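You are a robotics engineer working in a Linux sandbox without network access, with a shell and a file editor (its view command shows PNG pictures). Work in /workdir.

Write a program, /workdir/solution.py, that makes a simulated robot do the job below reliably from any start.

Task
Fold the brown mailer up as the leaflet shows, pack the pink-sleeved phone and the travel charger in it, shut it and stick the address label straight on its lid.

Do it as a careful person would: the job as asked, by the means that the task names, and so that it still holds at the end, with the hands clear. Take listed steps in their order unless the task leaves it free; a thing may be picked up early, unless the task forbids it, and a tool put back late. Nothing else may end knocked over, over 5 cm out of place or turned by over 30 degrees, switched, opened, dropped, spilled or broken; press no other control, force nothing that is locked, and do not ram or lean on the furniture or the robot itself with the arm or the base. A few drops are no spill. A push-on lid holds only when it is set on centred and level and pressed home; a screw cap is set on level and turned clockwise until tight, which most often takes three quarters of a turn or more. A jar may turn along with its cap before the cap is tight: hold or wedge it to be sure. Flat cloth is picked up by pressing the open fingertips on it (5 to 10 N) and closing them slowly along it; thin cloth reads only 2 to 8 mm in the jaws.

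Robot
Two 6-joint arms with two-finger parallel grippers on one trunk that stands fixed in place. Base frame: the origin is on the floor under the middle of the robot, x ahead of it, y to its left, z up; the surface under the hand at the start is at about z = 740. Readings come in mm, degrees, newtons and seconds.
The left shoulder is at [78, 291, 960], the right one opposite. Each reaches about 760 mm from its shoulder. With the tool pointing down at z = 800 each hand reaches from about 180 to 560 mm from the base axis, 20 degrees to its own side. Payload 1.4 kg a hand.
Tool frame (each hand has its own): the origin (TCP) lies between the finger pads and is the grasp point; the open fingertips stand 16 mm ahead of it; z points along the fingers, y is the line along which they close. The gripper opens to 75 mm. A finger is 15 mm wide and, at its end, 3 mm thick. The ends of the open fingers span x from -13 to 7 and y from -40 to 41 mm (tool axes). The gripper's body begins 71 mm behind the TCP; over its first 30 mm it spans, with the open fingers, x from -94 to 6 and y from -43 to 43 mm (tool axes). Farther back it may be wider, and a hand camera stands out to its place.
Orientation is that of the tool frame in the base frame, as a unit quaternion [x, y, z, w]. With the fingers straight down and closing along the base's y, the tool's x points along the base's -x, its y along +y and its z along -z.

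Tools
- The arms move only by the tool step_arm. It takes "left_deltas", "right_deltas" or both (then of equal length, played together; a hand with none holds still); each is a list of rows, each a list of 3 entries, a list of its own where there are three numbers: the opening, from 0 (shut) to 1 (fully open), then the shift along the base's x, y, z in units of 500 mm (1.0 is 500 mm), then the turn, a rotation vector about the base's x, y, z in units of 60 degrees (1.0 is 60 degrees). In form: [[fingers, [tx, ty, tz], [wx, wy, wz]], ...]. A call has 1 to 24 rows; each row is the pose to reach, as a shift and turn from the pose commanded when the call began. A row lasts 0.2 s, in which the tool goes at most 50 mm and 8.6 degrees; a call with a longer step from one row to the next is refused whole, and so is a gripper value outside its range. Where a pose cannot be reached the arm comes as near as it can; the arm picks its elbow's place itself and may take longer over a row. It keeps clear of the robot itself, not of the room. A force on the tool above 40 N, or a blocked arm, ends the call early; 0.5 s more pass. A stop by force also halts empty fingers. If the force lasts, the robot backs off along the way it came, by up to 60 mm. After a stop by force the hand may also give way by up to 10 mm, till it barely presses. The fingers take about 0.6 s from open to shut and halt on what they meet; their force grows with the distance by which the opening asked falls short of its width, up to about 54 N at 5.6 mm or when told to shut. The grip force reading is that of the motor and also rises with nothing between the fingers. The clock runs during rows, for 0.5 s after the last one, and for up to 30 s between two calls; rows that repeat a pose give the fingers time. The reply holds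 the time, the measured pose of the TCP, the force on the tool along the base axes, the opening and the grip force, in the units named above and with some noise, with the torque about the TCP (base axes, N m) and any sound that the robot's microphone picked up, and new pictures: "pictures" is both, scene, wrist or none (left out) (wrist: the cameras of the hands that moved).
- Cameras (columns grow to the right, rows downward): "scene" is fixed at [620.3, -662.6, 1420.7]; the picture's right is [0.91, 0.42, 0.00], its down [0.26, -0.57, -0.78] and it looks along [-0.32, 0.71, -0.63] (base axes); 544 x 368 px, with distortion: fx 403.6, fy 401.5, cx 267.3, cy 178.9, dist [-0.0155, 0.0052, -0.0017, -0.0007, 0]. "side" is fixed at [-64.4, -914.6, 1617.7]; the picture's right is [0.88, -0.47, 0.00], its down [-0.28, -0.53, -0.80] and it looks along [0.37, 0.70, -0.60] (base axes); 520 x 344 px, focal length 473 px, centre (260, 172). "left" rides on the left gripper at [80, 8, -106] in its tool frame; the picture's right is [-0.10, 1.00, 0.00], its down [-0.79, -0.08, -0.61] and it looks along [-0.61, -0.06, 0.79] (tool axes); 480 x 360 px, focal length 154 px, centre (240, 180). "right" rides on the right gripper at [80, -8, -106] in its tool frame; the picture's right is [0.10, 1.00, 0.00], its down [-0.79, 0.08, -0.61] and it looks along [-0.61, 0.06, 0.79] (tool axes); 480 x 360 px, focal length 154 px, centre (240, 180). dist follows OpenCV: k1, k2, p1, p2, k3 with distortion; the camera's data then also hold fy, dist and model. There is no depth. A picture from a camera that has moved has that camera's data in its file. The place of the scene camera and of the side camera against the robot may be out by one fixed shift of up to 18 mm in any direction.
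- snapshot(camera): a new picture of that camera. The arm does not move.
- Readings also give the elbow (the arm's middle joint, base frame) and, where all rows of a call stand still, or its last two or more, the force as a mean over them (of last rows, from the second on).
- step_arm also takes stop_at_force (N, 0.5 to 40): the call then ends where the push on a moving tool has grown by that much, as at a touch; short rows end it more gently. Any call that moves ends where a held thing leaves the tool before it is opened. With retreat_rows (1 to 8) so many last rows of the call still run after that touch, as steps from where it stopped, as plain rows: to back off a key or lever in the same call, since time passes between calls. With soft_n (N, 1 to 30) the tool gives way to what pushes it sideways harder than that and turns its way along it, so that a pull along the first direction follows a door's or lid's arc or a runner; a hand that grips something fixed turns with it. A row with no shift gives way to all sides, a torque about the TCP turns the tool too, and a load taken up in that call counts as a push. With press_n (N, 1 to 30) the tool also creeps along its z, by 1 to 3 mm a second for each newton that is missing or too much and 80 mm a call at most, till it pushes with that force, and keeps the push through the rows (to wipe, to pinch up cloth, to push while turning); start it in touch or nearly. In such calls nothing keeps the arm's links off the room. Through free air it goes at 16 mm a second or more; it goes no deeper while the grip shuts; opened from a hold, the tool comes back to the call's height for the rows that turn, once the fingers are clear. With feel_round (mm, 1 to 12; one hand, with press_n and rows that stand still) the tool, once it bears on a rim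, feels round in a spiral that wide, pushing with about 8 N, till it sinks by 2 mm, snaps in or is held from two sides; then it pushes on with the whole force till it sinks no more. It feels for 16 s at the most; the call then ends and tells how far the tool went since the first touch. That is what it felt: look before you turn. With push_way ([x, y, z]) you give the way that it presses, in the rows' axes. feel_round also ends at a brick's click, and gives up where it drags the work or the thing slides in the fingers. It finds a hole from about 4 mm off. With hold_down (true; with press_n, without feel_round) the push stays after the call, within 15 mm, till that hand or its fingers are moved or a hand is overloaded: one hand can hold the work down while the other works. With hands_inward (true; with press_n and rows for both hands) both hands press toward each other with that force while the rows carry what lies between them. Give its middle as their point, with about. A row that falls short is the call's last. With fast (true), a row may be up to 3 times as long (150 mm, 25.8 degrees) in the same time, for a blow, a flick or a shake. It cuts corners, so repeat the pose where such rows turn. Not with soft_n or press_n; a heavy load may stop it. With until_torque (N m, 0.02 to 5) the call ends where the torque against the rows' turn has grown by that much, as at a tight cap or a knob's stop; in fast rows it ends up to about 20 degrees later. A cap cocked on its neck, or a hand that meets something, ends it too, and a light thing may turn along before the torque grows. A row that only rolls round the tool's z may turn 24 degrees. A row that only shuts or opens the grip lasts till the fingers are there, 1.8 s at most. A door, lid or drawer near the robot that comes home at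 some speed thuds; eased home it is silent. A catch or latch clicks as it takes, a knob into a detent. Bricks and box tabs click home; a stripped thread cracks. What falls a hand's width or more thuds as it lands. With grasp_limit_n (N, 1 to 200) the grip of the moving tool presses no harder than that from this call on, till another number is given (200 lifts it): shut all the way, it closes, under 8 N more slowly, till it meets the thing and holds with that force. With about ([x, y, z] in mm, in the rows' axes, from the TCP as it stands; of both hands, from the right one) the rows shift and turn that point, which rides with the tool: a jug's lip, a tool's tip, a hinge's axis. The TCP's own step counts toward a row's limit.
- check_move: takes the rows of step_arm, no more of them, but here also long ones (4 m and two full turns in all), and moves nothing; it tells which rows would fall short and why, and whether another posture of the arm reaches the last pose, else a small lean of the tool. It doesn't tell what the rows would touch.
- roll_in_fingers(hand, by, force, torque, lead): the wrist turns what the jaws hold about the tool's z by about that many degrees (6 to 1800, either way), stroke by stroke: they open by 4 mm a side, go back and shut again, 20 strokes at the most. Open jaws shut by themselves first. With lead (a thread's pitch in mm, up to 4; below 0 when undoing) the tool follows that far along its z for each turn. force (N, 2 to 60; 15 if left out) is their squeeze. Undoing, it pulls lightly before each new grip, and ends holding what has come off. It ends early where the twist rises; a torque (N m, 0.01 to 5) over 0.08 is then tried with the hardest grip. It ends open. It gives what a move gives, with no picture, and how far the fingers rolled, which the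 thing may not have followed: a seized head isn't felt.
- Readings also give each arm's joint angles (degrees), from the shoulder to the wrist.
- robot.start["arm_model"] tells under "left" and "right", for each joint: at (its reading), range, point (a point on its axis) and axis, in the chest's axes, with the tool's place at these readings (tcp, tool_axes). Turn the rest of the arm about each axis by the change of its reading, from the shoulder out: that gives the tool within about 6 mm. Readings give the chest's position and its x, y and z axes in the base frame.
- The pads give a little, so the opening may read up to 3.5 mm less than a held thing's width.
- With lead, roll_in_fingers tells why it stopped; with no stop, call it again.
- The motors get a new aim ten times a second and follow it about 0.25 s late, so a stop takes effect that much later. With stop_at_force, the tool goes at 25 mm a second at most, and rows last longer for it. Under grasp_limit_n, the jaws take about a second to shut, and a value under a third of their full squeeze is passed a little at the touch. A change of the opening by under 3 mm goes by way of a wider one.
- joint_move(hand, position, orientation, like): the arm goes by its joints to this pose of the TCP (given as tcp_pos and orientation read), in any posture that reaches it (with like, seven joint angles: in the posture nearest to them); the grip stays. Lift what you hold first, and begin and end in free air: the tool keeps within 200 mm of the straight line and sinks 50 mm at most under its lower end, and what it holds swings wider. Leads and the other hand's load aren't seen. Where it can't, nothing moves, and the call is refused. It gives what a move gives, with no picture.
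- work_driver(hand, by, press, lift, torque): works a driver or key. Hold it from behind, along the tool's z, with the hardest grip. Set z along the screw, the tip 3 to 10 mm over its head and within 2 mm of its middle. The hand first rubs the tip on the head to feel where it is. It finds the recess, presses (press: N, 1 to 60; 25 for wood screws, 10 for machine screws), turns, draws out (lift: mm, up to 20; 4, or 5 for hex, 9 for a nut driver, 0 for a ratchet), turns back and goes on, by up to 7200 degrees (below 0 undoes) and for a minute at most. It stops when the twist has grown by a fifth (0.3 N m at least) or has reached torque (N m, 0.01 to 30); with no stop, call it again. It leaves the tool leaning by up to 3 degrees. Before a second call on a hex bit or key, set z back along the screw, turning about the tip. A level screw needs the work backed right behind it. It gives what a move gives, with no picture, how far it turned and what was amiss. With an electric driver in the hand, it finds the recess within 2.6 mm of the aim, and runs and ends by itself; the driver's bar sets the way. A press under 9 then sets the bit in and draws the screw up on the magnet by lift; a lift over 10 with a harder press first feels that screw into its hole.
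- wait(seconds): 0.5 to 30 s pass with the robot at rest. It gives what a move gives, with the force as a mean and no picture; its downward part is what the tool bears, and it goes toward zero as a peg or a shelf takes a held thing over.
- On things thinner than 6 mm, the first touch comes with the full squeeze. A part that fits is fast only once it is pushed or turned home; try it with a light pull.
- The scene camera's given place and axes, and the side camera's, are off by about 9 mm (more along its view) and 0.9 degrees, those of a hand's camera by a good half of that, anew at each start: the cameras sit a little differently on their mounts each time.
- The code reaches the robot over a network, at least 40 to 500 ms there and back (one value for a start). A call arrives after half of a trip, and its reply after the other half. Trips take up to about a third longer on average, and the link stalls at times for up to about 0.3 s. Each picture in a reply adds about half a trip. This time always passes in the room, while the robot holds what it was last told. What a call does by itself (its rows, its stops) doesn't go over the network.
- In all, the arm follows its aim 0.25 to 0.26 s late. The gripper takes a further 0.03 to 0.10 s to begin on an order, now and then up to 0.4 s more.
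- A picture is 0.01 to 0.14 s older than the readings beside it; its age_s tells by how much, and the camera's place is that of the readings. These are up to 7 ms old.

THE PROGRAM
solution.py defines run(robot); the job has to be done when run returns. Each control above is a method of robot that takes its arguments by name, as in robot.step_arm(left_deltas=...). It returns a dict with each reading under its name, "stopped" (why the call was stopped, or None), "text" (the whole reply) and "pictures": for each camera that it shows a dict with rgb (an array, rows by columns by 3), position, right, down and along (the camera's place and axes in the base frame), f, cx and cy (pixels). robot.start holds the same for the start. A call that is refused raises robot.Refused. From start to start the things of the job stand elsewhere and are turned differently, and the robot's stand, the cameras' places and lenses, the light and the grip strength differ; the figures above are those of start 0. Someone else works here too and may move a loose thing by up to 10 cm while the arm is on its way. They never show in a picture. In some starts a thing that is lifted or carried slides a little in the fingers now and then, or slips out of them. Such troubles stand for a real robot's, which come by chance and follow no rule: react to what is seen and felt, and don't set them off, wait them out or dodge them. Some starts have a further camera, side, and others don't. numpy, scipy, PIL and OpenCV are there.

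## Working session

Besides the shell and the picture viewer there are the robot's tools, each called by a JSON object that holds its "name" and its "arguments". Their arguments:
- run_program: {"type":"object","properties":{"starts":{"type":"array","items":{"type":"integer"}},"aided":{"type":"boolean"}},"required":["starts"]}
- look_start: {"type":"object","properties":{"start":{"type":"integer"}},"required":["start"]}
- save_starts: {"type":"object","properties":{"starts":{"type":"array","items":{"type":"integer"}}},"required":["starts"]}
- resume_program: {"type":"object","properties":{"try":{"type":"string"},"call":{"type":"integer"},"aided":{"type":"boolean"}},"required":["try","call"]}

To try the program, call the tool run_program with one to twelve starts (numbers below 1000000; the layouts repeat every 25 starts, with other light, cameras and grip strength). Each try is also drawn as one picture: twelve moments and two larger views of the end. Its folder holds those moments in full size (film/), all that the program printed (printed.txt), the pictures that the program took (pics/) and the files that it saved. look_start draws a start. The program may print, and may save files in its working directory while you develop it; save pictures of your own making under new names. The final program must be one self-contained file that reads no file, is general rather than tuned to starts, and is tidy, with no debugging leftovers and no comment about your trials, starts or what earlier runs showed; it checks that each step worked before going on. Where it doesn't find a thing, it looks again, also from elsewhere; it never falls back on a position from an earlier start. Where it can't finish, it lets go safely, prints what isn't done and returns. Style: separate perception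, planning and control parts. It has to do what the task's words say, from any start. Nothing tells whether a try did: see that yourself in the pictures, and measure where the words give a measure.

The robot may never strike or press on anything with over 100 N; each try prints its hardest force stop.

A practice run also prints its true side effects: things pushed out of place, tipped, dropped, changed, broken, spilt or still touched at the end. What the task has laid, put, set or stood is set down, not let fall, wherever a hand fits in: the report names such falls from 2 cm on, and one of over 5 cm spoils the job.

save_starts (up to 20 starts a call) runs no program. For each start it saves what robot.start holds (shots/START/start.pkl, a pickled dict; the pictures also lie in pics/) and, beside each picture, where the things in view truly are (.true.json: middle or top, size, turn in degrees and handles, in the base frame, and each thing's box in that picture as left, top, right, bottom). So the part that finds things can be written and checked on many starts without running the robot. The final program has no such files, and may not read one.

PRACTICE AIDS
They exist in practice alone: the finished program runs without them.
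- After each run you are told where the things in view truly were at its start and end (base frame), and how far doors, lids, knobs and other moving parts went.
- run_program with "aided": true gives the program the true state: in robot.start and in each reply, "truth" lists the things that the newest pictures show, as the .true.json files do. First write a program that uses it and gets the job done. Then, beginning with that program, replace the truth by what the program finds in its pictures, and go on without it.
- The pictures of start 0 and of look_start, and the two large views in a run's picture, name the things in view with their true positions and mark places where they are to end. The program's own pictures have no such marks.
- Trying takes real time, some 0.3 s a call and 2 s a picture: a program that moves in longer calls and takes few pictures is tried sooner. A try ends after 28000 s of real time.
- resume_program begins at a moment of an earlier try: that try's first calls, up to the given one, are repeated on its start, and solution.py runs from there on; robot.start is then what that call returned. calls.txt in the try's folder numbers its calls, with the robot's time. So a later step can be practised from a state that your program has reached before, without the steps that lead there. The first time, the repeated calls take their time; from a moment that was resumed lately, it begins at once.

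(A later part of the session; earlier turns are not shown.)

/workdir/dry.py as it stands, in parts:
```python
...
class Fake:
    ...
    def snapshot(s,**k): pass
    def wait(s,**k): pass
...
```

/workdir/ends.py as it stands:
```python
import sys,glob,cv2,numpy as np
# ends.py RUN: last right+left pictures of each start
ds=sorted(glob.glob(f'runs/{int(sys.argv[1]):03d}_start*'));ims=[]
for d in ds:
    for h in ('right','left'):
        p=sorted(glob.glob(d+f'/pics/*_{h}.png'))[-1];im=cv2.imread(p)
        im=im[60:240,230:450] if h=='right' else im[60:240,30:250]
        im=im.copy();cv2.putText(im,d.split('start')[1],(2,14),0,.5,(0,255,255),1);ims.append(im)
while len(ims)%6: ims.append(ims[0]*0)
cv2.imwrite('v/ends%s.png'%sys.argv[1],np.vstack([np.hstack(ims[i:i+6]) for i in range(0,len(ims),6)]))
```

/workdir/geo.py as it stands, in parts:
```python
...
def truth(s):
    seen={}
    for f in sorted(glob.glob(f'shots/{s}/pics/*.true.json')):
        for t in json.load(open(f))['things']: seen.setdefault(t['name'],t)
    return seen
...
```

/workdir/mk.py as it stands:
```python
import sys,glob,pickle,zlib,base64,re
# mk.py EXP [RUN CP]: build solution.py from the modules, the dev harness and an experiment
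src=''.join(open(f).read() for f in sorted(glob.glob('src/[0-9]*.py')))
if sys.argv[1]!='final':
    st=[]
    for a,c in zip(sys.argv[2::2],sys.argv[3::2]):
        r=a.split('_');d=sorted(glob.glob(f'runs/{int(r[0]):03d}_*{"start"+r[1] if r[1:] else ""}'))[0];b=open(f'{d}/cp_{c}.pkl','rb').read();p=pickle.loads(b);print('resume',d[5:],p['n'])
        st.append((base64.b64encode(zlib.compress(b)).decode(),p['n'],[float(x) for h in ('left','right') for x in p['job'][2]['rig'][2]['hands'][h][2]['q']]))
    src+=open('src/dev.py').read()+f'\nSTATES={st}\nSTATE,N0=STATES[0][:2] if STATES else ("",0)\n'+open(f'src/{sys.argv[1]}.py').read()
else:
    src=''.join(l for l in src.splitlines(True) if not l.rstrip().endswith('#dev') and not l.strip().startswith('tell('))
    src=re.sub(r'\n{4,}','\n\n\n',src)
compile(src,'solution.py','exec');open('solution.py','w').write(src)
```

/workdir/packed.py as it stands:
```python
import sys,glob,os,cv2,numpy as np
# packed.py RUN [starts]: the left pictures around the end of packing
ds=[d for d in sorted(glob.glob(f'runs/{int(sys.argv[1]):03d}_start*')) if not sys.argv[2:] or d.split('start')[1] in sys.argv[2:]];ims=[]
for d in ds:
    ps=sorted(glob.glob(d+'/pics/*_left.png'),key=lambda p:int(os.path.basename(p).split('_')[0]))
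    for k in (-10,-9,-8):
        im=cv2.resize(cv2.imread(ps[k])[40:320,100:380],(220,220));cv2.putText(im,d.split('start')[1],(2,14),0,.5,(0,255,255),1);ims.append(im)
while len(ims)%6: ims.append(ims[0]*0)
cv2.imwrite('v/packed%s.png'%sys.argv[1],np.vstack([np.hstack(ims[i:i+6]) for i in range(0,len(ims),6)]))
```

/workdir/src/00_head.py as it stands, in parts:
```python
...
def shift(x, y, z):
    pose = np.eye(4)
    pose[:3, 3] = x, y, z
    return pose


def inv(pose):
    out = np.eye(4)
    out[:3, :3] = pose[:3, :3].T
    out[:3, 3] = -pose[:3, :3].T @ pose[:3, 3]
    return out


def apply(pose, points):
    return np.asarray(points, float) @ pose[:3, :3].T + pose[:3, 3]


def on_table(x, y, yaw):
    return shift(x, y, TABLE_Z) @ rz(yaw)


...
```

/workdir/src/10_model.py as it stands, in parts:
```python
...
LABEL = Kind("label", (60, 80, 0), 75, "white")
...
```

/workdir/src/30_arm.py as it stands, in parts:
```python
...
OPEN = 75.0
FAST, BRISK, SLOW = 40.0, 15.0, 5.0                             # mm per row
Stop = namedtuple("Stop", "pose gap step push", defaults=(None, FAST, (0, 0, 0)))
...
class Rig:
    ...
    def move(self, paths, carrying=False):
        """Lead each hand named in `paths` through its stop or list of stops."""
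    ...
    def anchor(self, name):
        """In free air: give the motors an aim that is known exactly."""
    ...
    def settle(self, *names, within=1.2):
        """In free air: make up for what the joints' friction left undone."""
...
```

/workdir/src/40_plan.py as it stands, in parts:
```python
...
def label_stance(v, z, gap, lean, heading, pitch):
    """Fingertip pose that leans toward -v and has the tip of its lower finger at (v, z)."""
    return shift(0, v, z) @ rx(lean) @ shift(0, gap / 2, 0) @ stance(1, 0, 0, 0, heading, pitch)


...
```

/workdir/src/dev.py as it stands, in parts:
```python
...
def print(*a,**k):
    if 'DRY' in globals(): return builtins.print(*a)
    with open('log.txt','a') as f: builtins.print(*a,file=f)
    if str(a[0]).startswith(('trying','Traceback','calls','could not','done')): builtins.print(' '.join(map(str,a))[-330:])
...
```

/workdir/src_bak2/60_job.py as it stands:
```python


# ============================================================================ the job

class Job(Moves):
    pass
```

View /workdir/v/sheet.png

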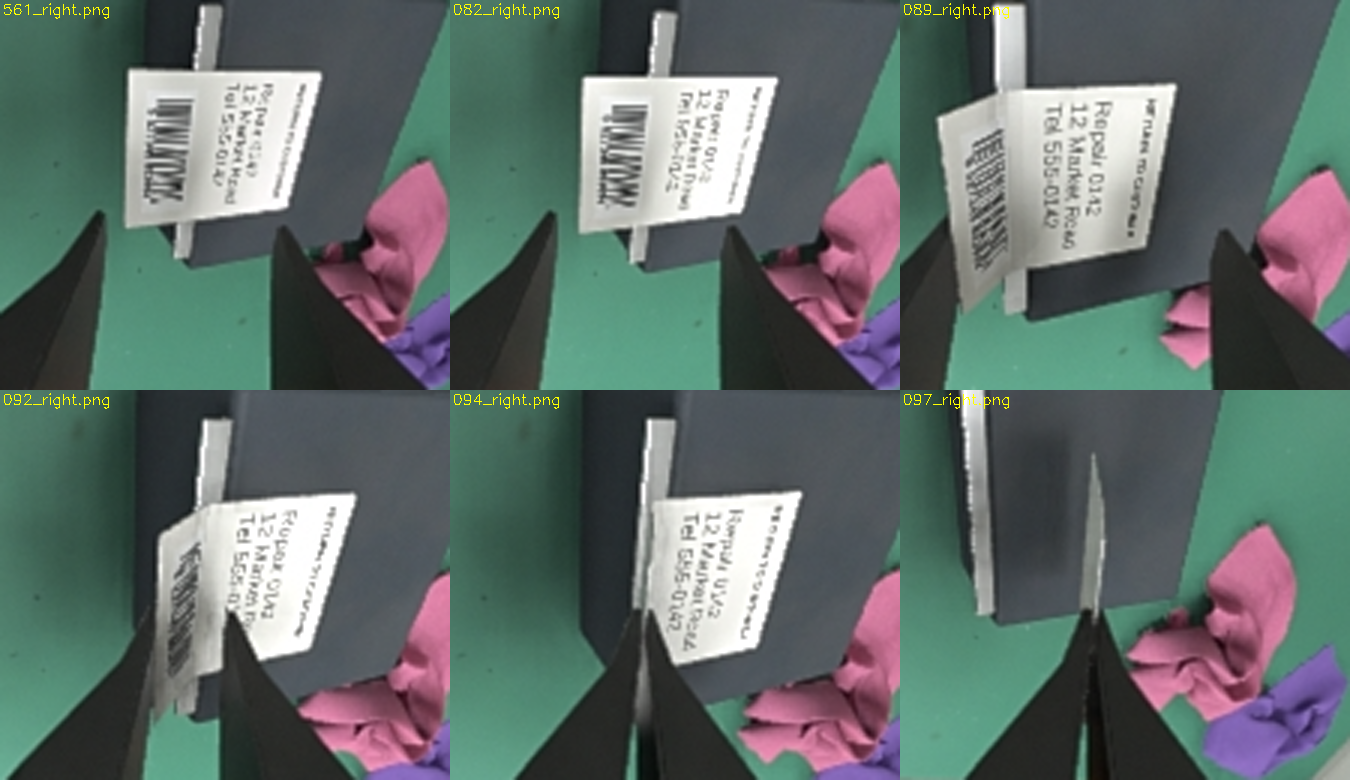

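```bash
cd /workdir; cat > src/x47.py <<'EOF'
def experiment(job,r):
    H=job.rig['right'];job.rig.anchor('right');r.snapshot(camera='right')
    t=r.truth['address label'];B=inv(on_table(*t['centre'][:2],t['yaw'])@shift(0,0,75));out=[];label=job.things[LABEL];turns=job.label_turns
    def stop(v,z,gap,step=2): return Stop(label.pose @ label_stance(v, z, gap, *turns), gap, step)
    def L(tag):
        t=r.truth['address label'];f=min((apply(inv(label.pose)@H.pose,(0,s*H.gap/2,0))[1:] for s in(-1,1)),key=lambda p:p[0])
        out.append(f"{tag} f{f} c{apply(B,t['centre'])[1:]} t{t['tilt']} top{t['foot_top_z'][1]-815:.0f}|")
    def go(tag,*s): job.rig.move({'right':list(s)});L(tag)
    go('',stop(-47,-15,OPEN,BRISK));job.rig.settle('right')
    for p in [(-34,-16),(-33,-12),(-32,-8),(-31,-5),(-29.5,-1),(-28,2),(-26.3,4.8),(-24.5,5.7),(-22.7,6.5),(-21,7.3),(-19,8.2),(-17.2,9),(-15,10),(-13,11),(-11,12)]: go('',stop(*p,OPEN))
    r.wait(seconds=3);L('wait');r.snapshot(camera='right')
    builtins.print(' '.join(' '.join(out).split()))
EOF
python3 mk.py x47 100 h
```

```text
resume 100_start25005 69
```

{"name": "resume_program", "arguments": {"try": "100_start25005", "call": 69, "aided": true}}

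```text
start 25005: the program ran to its end; ended at 115 s after 23 calls; force stops 0; side effects: post label is still touched; picture: runs/101_start25005/film.png
truly, at the start (base frame, mm): brown mailer middle [424.0, 85.0, 741.0], turned -90.0 degrees; pink-sleeved phone middle [377.0, 398.0, 748.0], turned -102.0 degrees; brown mailer inside top [428.0, 85.0, 743.0], turned -90.0 degrees; travel charger middle [531.0, 326.0, 749.0], turned -129.0 degrees; address label middle [438.0, -289.0, 815.0], turned -64.0 degrees; brown mailer right front ear middle [340.0, -34.0, 741.0], turned to -0.0 degrees (shut 90.0, open 0.0); brown mailer left front ear middle [341.0, 205.0, 741.0], turned to -0.0 degrees (shut 90.0, open 0.0); brown mailer right wall top middle [424.0, -75.0, 741.0], turned to 0.0 degrees (shut 90.0, open 0.0); brown mailer right outer wall middle [424.0, -42.0, 741.0], turned to -0.0 degrees (shut 90.0, open 0.0); brown mailer right inner wall middle [424.0, -106.0, 741.0], turned to 0.0 degrees (shut 90.0, open 0.0); brown mailer left wall top middle [425.0, 245.0, 741.0], turned to 0.0 degrees (shut 90.0, open 0.0); brown mailer left outer wall middle [425.0, 213.0, 741.0], turned to -0.0 degrees (shut 90.0, open 0.0); brown mailer left inner wall middle [425.0, 277.0, 741.0], turned to 0.0 degrees (shut 90.0, open 0.0); brown mailer front wall middle [339.0, 85.0, 741.0], turned to -0.0 degrees (shut 90.0, open 0.0); brown mailer left back ear middle [509.0, 205.0, 741.0], turned to 0.0 degrees (shut 90.0, open 0.0); brown mailer right back ear middle [508.0, -35.0, 741.0], turned to 0.0 degrees (shut 90.0, open 0.0)
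truly, at the end (base frame, mm): brown mailer middle [424.0, 85.0, 741.0], turned -90.0 degrees; pink-sleeved phone middle [377.0, 398.0, 748.0], turned -102.0 degrees; brown mailer inside top [428.0, 85.0, 743.0], turned -90.0 degrees; travel charger middle [531.0, 326.0, 749.0], turned -129.0 degrees; address label middle [449.0, -283.0, 829.0], turned -64.0 degrees; label feeder middle [476.0, -270.0, 777.0], turned -64.0 degrees; brown mailer right inner wall middle [424.0, -106.0, 741.0], turned to 0.0 degrees (shut 90.0, open 0.0); brown mailer right wall top middle [424.0, -75.0, 741.0], turned to 0.0 degrees (shut 90.0, open 0.0); brown mailer left front ear middle [341.0, 205.0, 741.0], turned to -0.0 degrees (shut 90.0, open 0.0); brown mailer left outer wall middle [425.0, 213.0, 741.0], turned to -0.0 degrees (shut 90.0, open 0.0); pink polishing cloth middle [690.0, -344.0, 758.0]; brown mailer left wall top middle [425.0, 245.0, 741.0], turned to 0.0 degrees (shut 90.0, open 0.0); brown mailer left inner wall middle [425.0, 277.0, 741.0], turned to 0.0 degrees (shut 90.0, open 0.0); brown mailer right outer wall middle [424.0, -42.0, 741.0], turned to -0.0 degrees (shut 90.0, open 0.0); brown mailer right back ear middle [508.0, -35.0, 741.0], turned to 0.0 degrees (shut 90.0, open 0.0); brown mailer front wall middle [339.0, 85.0, 741.0], turned to -0.0 degrees (shut 90.0, open 0.0)
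truly, parts that move: brown mailer right front ear turns from 90 (shut) to 0 (open) degrees: -0 at the start, -0 to -0 on the way, -0 at the end; brown mailer left front ear turns from 90 (shut) to 0 (open) degrees: -0 at the start, -0 to -0 on the way, -0 at the end; brown mailer right wall top turns from 90 (shut) to 0 (open) degrees: 0 at the start, 0 to 0 on the way, 0 at the end; brown mailer right outer wall turns from 90 (shut) to 0 (open) degrees: -0 at the start, -0 to -0 on the way, -0 at the end; brown mailer right inner wall turns from 90 (shut) to 0 (open) degrees: 0 at the start, 0 to 0 on the way, 0 at the end; brown mailer left wall top turns from 90 (shut) to 0 (open) degrees: 0 at the start, 0 to 0 on the way, 0 at the end; brown mailer left outer wall turns from 90 (shut) to 0 (open) degrees: -0 at the start, -0 to -0 on the way, -0 at the end; brown mailer left inner wall turns from 90 (shut) to 0 (open) degrees: 0 at the start, 0 to 0 on the way, 0 at the end
f[-48.5 -16.9] c[0. 0.] t0 top1| f[-33.3 -16.2] c[0. 0.] t0 top1| f[-32.5 -11.2] c[0. 0.] t0 top1| f[-32.1 -8. ] c[0. 2.] t0 top4| f[-31.6 -4.3] c[0.4 4. ] t0 top8| f[-29.4 -0.8] c[1.3 6. ] t0 top13| f[-27.8 2.4] c[1.3 8. ] t0 top15| f[-25.7 5. ] c[2.7 9. ] t0 top18| f[-24.9 5.6] c[ 3.6 10. ] t0 top19| f[-24.6 5.1] c[ 3.6 10. ] t1 top20| f[-23.2 6.5] c[ 4.5 10. ] t0 top21| f[-21.8 7.7] c[ 4.9 11. ] t0 top22| f[-20.3 8.6] c[ 5.8 12. ] t0 top23| f[-17. 10.6] c[ 7.1 12. ] t0 top25| f[-16. 9.6] c[ 8. 13.] t0 top26| f[-13.1 10.2] c[12.5 14. ] t0 top27| wait f[-13.1 10.2] c[12.5 14. ] t0 top27|
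calls 92 real 33
```

```bash
cd /workdir && cp sol_099.py solution.py && wc solution.py && ls src
```

```text
  2356  14159 116894 solution.py
00_head.py
10_model.py
20_see.py
30_arm.py
40_plan.py
45_route.py
50_bench.py
55_moves.py
60_job.py
ctl0.py
dev.py
e1.py
e2.py
e3.py
e4.py
e5.py
e6.py
x1.py
x10.py
x11.py
x12.py
x13.py
x14.py
x15.py
x16.py
x17.py
x18.py
x19.py
x2.py
x20.py
x21.py
x22.py
x23.py
x24.py
x25.py
x26.py
x3.py
x30.py
x31.py
x32.py
x33.py
x34.py
x35.py
x36.py
x37.py
x38.py
x39.py
x4.py
x40.py
x41.py
x42.py
x43.py
x44.py
x45.py
x46.py
x47.py
x5.py
x6.py
x7.py
x8.py
x9.py
```

```bash
cd /workdir && python3 ends.py 99; python3 packed.py 99 14007 26010; ls -t v | head
```

```text
packed99.png
ends99.png
sheet.png
t90.png
packed96.png
ends96.png
t94.png
t93.png
t91.png
packed95.png
```

View /workdir/v/ends99.png

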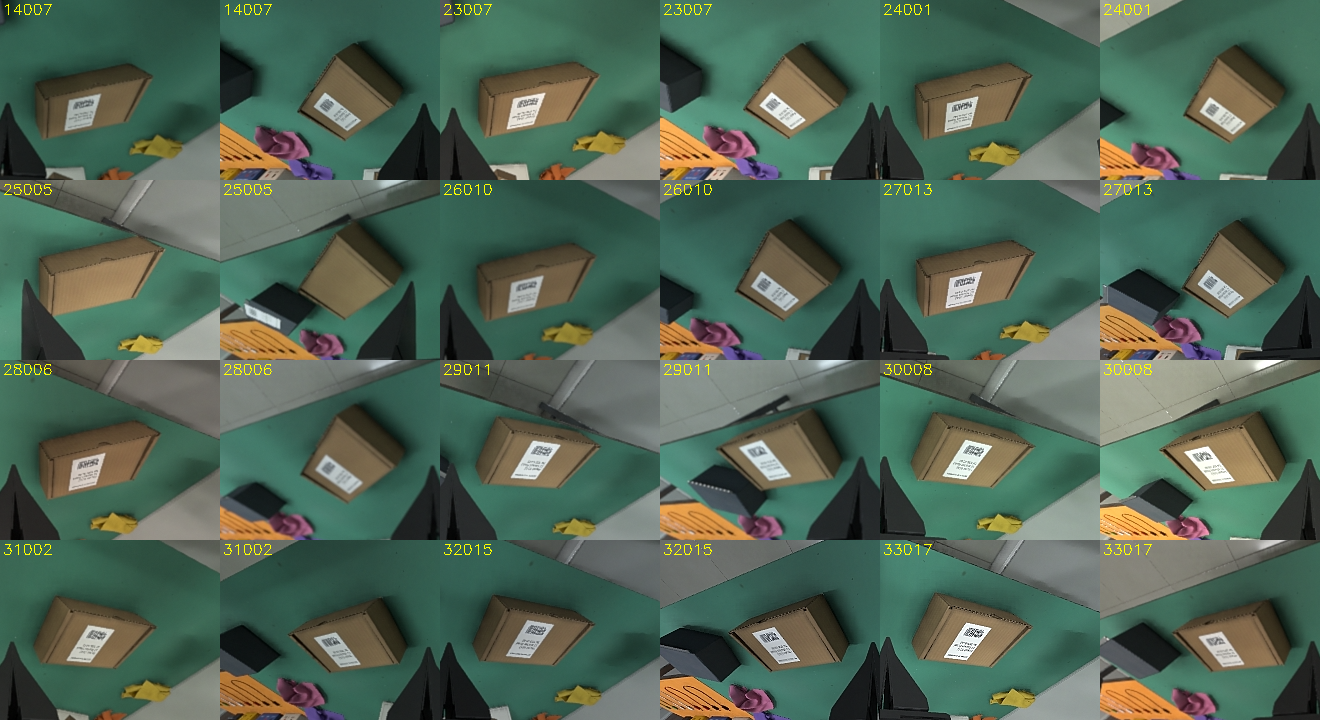

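View /workdir/v/packed99.png

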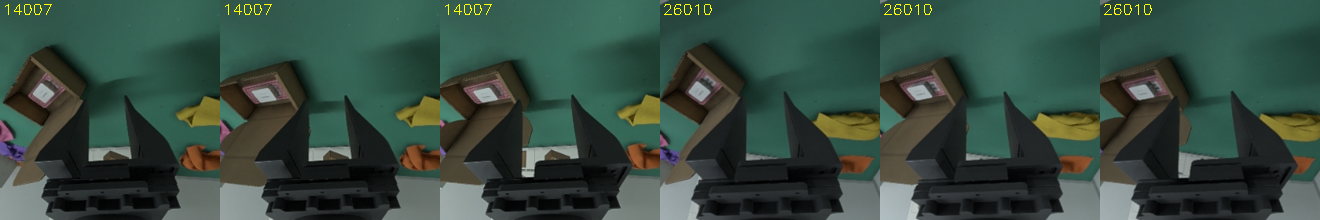

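```bash
cd /workdir && grep -n "label" src/60_job.py | head -80; ls -d */ | head -30
```

```text
241:    def take_label(self):
242:        """Draw the label off the feeder. If it has left it at an earlier try, it still clings to the finger."""
244:            return self.leeway(1, [label.pose @ label_stance(v, z, 50, *turns) for v, z in ((-58, 40), (-41, -9), (0, 85))])
248:                label = self.search(LABEL)
250:                if self.label_turns:
254:            print('   label turns', turns, reach(turns)) #dev
259:            self.travel(1, Stop(label.pose @ label_stance(-58, 40, 50, *turns), 50))
261:                self.label_turns = turns
262:                self.peel_label(self.things[LABEL], turns)
265:        raise Trouble("the label does not come off the feeder")
267:    def label_on_lid(self):
268:        """The label's place in the mailer's frame (u, v and its turn), or None if it is not on the lid."""
274:        print('   label on lid', np.array(place), fit.inliers, fit.share) #dev
277:    def place_label(self):
280:                self.take_label()
281:                self.lay_label(self.label_turns[1:])
282:            if self.label_on_lid():
284:        raise Trouble("the label is not on the lid")
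286:    def press_label(self):
287:        place = self.label_on_lid()
289:            self.wipe_label(*place[:2])
290:            place = self.label_on_lid()
292:            raise Trouble("the label does not sit straight on the lid")
296:             ("fold the lid's wings", fold_wings), ("shut the lid", shut), ("lay the label on the lid", place_label),
297:             ("press the label down", press_label)]
306:    print("The mailer is folded, packed, shut and labelled.")
pics/
runs/
shots/
src/
src_bak1/
src_bak10/
src_bak11/
src_bak12/
src_bak13/
src_bak14/
src_bak15/
src_bak16/
src_bak2/
src_bak3/
src_bak4/
src_bak5/
src_bak6/
src_bak7/
src_bak8/
src_bak9/
start0/
v/
```

```bash
cd /workdir && cat src/60_job.py | sed -n '/def take_label/,$p' | head -330
```

```text
    def take_label(self):
        """Draw the label off the feeder. If it has left it at an earlier try, it still clings to the finger."""
        def reach(turns):
            return self.leeway(1, [label.pose @ label_stance(v, z, 50, *turns) for v, z in ((-58, 40), (-41, -9), (0, 85))])

        for _ in range(4):
            try:
                label = self.search(LABEL)
            except Trouble:
                if self.label_turns:
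                    return
                raise
            turns = next((turns for turns in LABEL_TURNS if reach(turns) > 10), max(LABEL_TURNS, key=reach))
            print('   label turns', turns, reach(turns)) #dev
            for _ in range(3):
                if turns[1] < 0 and self.mailer.place[2] < -68:
                    self.swing_box(np.array([404.0, 20, -62]))
                    self.inspect()
            self.travel(1, Stop(label.pose @ label_stance(-58, 40, 50, *turns), 50))
            if self.look_again(LABEL):
                self.label_turns = turns
                self.peel_label(self.things[LABEL], turns)
                if not shows(self.rig.look("right"), self.things[LABEL]):
                    return
        raise Trouble("the label does not come off the feeder")

    def label_on_lid(self):
        """The label's place in the mailer's frame (u, v and its turn), or None if it is not on the lid."""
        views = self.inspect()
        guesses = [Thing(LABEL, (*apply(self.mailer.pose, (LABEL_U + off, 0, 0))[:2], self.mailer.place[2]), LID_TOP - 2)
                   for off in (0, 35, -35)]
        fit = max((Fit(views, guess, (12, 12, 8), reaches=(12, 7, 4, 3)) for guess in guesses), key=lambda fit: fit.inliers)
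        place = (*apply(inv(self.mailer.pose), fit.model.pose[:3, 3])[:2], wrap(fit.model.place[2] - self.mailer.place[2]))
        print('   label on lid', np.array(place), fit.inliers, fit.share) #dev
        return place if fit.inliers > 40 else None

    def place_label(self):
        for _ in range(2):
            with self.trying():
                self.take_label()
                self.lay_label(self.label_turns[1:])
            if self.label_on_lid():
                return
        raise Trouble("the label is not on the lid")

    def press_label(self):
        place = self.label_on_lid()
        if place:
            self.wipe_label(*place[:2])
            place = self.label_on_lid()
        if not place or abs(place[2]) > 10:
            raise Trouble("the label does not sit straight on the lid")

    STEPS = [("find the things", Bench.survey), ("fold up the front wall", fold_front), ("fold up the back wall", fold_back),
             ("fold in the ears", fold_ears), ("fold the side walls", fold_sides), ("pack the phone and the charger", pack),
             ("fold the lid's wings", fold_wings), ("shut the lid", shut), ("lay the label on the lid", place_label),
             ("press the label down", press_label)]


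def run(robot):
    job = Job(robot)
    for number, (name, step) in enumerate(Job.STEPS):
        if not any(job.attempt(name, step) for _ in range(2)):
            print("Not done: " + "; ".join(name for name, _ in Job.STEPS[number:]) + ".")
            return
    print("The mailer is folded, packed, shut and labelled.")
```

```bash
cd /workdir && grep -n "def label_stance" -A14 src/*_*.py | head -40; sed -n '/def peel_label/,/def wipe_label/p' src/55_moves.py; cat src/x47.py; cat src/x46.py; ls runs | tail -20
```

```text
src/40_plan.py:23:def label_stance(v, z, gap, lean, heading, pitch):
src/40_plan.py-24-    """Fingertip pose that leans toward -v and has the tip of its lower finger at (v, z)."""
src/40_plan.py-25-    return shift(0, v, z) @ rx(lean) @ shift(0, gap / 2, 0) @ stance(1, 0, 0, 0, heading, pitch)
src/40_plan.py-26-
src/40_plan.py-27-
src/40_plan.py-28-LABEL_TURNS = [(25, 90, 0), (20, 90, 0), (25, -90, 0), (16, 90, 0), (25, -90, -15), (16, -90, -15)]
src/40_plan.py-29-
src/40_plan.py-30-
src/40_plan.py-31-def turns_of(pose):
src/40_plan.py-32-    """Heading, pitch and roll (see stance) of a hand turned this way from upright."""
src/40_plan.py-33-    return Rotation.from_matrix(pose[:3, :3]).as_euler("ZXY", degrees=True)
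src/40_plan.py-34-
src/40_plan.py-35-
src/40_plan.py-36-LOOKOUTS = [(340, 210, 14), (420, 320, 14), (300, 340, 0), (470, 170, 20)]      # x, distance to the side, pitch
src/40_plan.py-37-CALIBRATION_STANCES = [        # u, v, z, heading, pitch, roll
    def peel_label(self, label, turns):
        """Tip the label's free end up with the lower finger, pinch it and draw the label off the feeder.

        The jaws shut at once and in line with the label's bend, so as not to pry it loose before they hold it.
        """
        def stop(v, z, gap, step=2):
            return Stop(label.pose @ label_stance(v, z, gap, *turns), gap, step)

        ajar = 20.0
        beside = apply(shift(0, LABEL_BEND, 0) @ rx(turns[0]), (0, -ajar / 2, 10))[1:]
        self.rig.move({"right": stop(-47, -15, OPEN, BRISK)})
        self.rig.settle("right")
        self.rig.move({"right": [stop(-34, -16, OPEN, 3), stop(-32, -8, OPEN), stop(-29.5, -1, OPEN), stop(*beside, OPEN)]})
        tell(self, 'up', 'right')
        self.rig.move({"right": stop(*beside, ajar, 2.5)})
        tell(self, 'near', 'right')
        for gaps in ((0, 0), (4, 0, 0), (4, 0, 0)):
            self.rig.move({"right": [stop(*beside, ajar)._replace(gap=gap) for gap in gaps]})
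            if self.rig["right"].grip > 15:
                break
        tell(self, 'shut', 'right')
        self.rig.move({"right": [stop(-18, 25, 0, 4), stop(-12, 50, 0, 4), stop(0, 85, 0, SLOW)]})

    def lay_label(self, turns, u=LABEL_U, v=0.0):
        """Let the label's far end touch the lid, roll the rest down, pin it with the other hand and slide out."""
        lean, free = 52, 62

        def stop(along, z, gap=0, step=3):
            return Stop(self.mailer.pose @ shift(u, v, LID_TOP) @ label_stance(along, z, gap, lean, *turns), gap, step)

        def pin(z, step, force=0.0):
            return self.at(-1, -LABEL_U, 26, LID_TOP + z, 90, 25, 0, gap=0, step=step, push=(0, 0, -force))

        self.travel(1, stop(-10, 80, 0, 20), load=HELD_LABEL)
        if not self.mailer_in_place("left"):
            self.park(1, load=HELD_LABEL)
            self.inspect()
            self.travel(1, stop(-10, 80, 0, 20), load=HELD_LABEL)
        self.rig.move({"right": stop(40 - free * sind(lean), free * cosd(lean) + 6, 0, SLOW)})
        self.rig.settle("right")
        self.rig.move({"right": [stop(40 - free * cosd(a), free * sind(a)) for a in (38, 30, 22, 14, 9)] + [stop(-20, 6)]})
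        tell(self, 'laid', 'right')
        self.travel(-1, pin(30, FAST), pin(5, BRISK), pin(0, SLOW, 5))
        self.rig.move({"right": [stop(-20, 6, gap, SLOW) for gap in (5, 10, 16, 22)]})
        self.rig.move({"right": [stop(-48, 6, 22), stop(-70, 30, 22, 10)]})
        self.park(1)
        self.lift_off(-1, 25)

    def wipe_label(self, u, v):
def experiment(job,r):
    H=job.rig['right'];job.rig.anchor('right');r.snapshot(camera='right')
    t=r.truth['address label'];B=inv(on_table(*t['centre'][:2],t['yaw'])@shift(0,0,75));out=[];label=job.things[LABEL];turns=job.label_turns
    def stop(v,z,gap,step=2): return Stop(label.pose @ label_stance(v, z, gap, *turns), gap, step)
    def L(tag):
        t=r.truth['address label'];f=min((apply(inv(label.pose)@H.pose,(0,s*H.gap/2,0))[1:] for s in(-1,1)),key=lambda p:p[0])
        out.append(f"{tag} f{f} c{apply(B,t['centre'])[1:]} t{t['tilt']} top{t['foot_top_z'][1]-815:.0f}|")
    def go(tag,*s): job.rig.move({'right':list(s)});L(tag)
    go('',stop(-47,-15,OPEN,BRISK));job.rig.settle('right')
    for p in [(-34,-16),(-33,-12),(-32,-8),(-31,-5),(-29.5,-1),(-28,2),(-26.3,4.8),(-24.5,5.7),(-22.7,6.5),(-21,7.3),(-19,8.2),(-17.2,9),(-15,10),(-13,11),(-11,12)]: go('',stop(*p,OPEN))
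    r.wait(seconds=3);L('wait');r.snapshot(camera='right')
    builtins.print(' '.join(' '.join(out).split()))
def experiment(job,r):
    global tell
    steps(job,0,0)
    H=job.rig['right'];r.snapshot(camera='scene')
    t=r.truth['address label'];B=inv(on_table(*t['centre'][:2],t['yaw'])@shift(0,0,75));out=[]
    def L(job,tag,*a,**k):
        r.snapshot(camera='right');t=r.truth['address label']
        out.append(f"{tag} {apply(B,t['centre'])} t{t['tilt']} top{t['foot_top_z'][1]-815:.0f} tip{apply(B,H.place)} e{(B[:3,:3]@(H.place-H.goal[:3,3]))} g{H.gap:.1f}/{H.grip:.0f}|")
    tell=L;Job.swing_box=Job.inspect=lambda *a:None
    peel=Job.peel_label
    def once(self,label,turns):
        checkpoint(job,'h');out.append(f'seen {apply(B,label.pose[:3,3])}');peel(self,label,turns);raise Trouble('one')
    Job.peel_label=once
    try: job.take_label()
    except Trouble as e: out.append(f'{e} {job.label_turns}')
    L(job,'end');builtins.print(' '.join(' '.join(out).split()))
098_start18001
098_start19014
098_start20018
098_start21003
098_start22009
098_start4022
099_start14007
099_start23007
099_start24001
099_start25005
099_start26010
099_start27013
099_start28006
099_start29011
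099_start30008
099_start31002
099_start32015
099_start33017
100_start25005
101_start25005
```

```bash
cd /workdir && python3 mk.py final && cmp solution.py sol_099.py && echo same
```

```text
same
```

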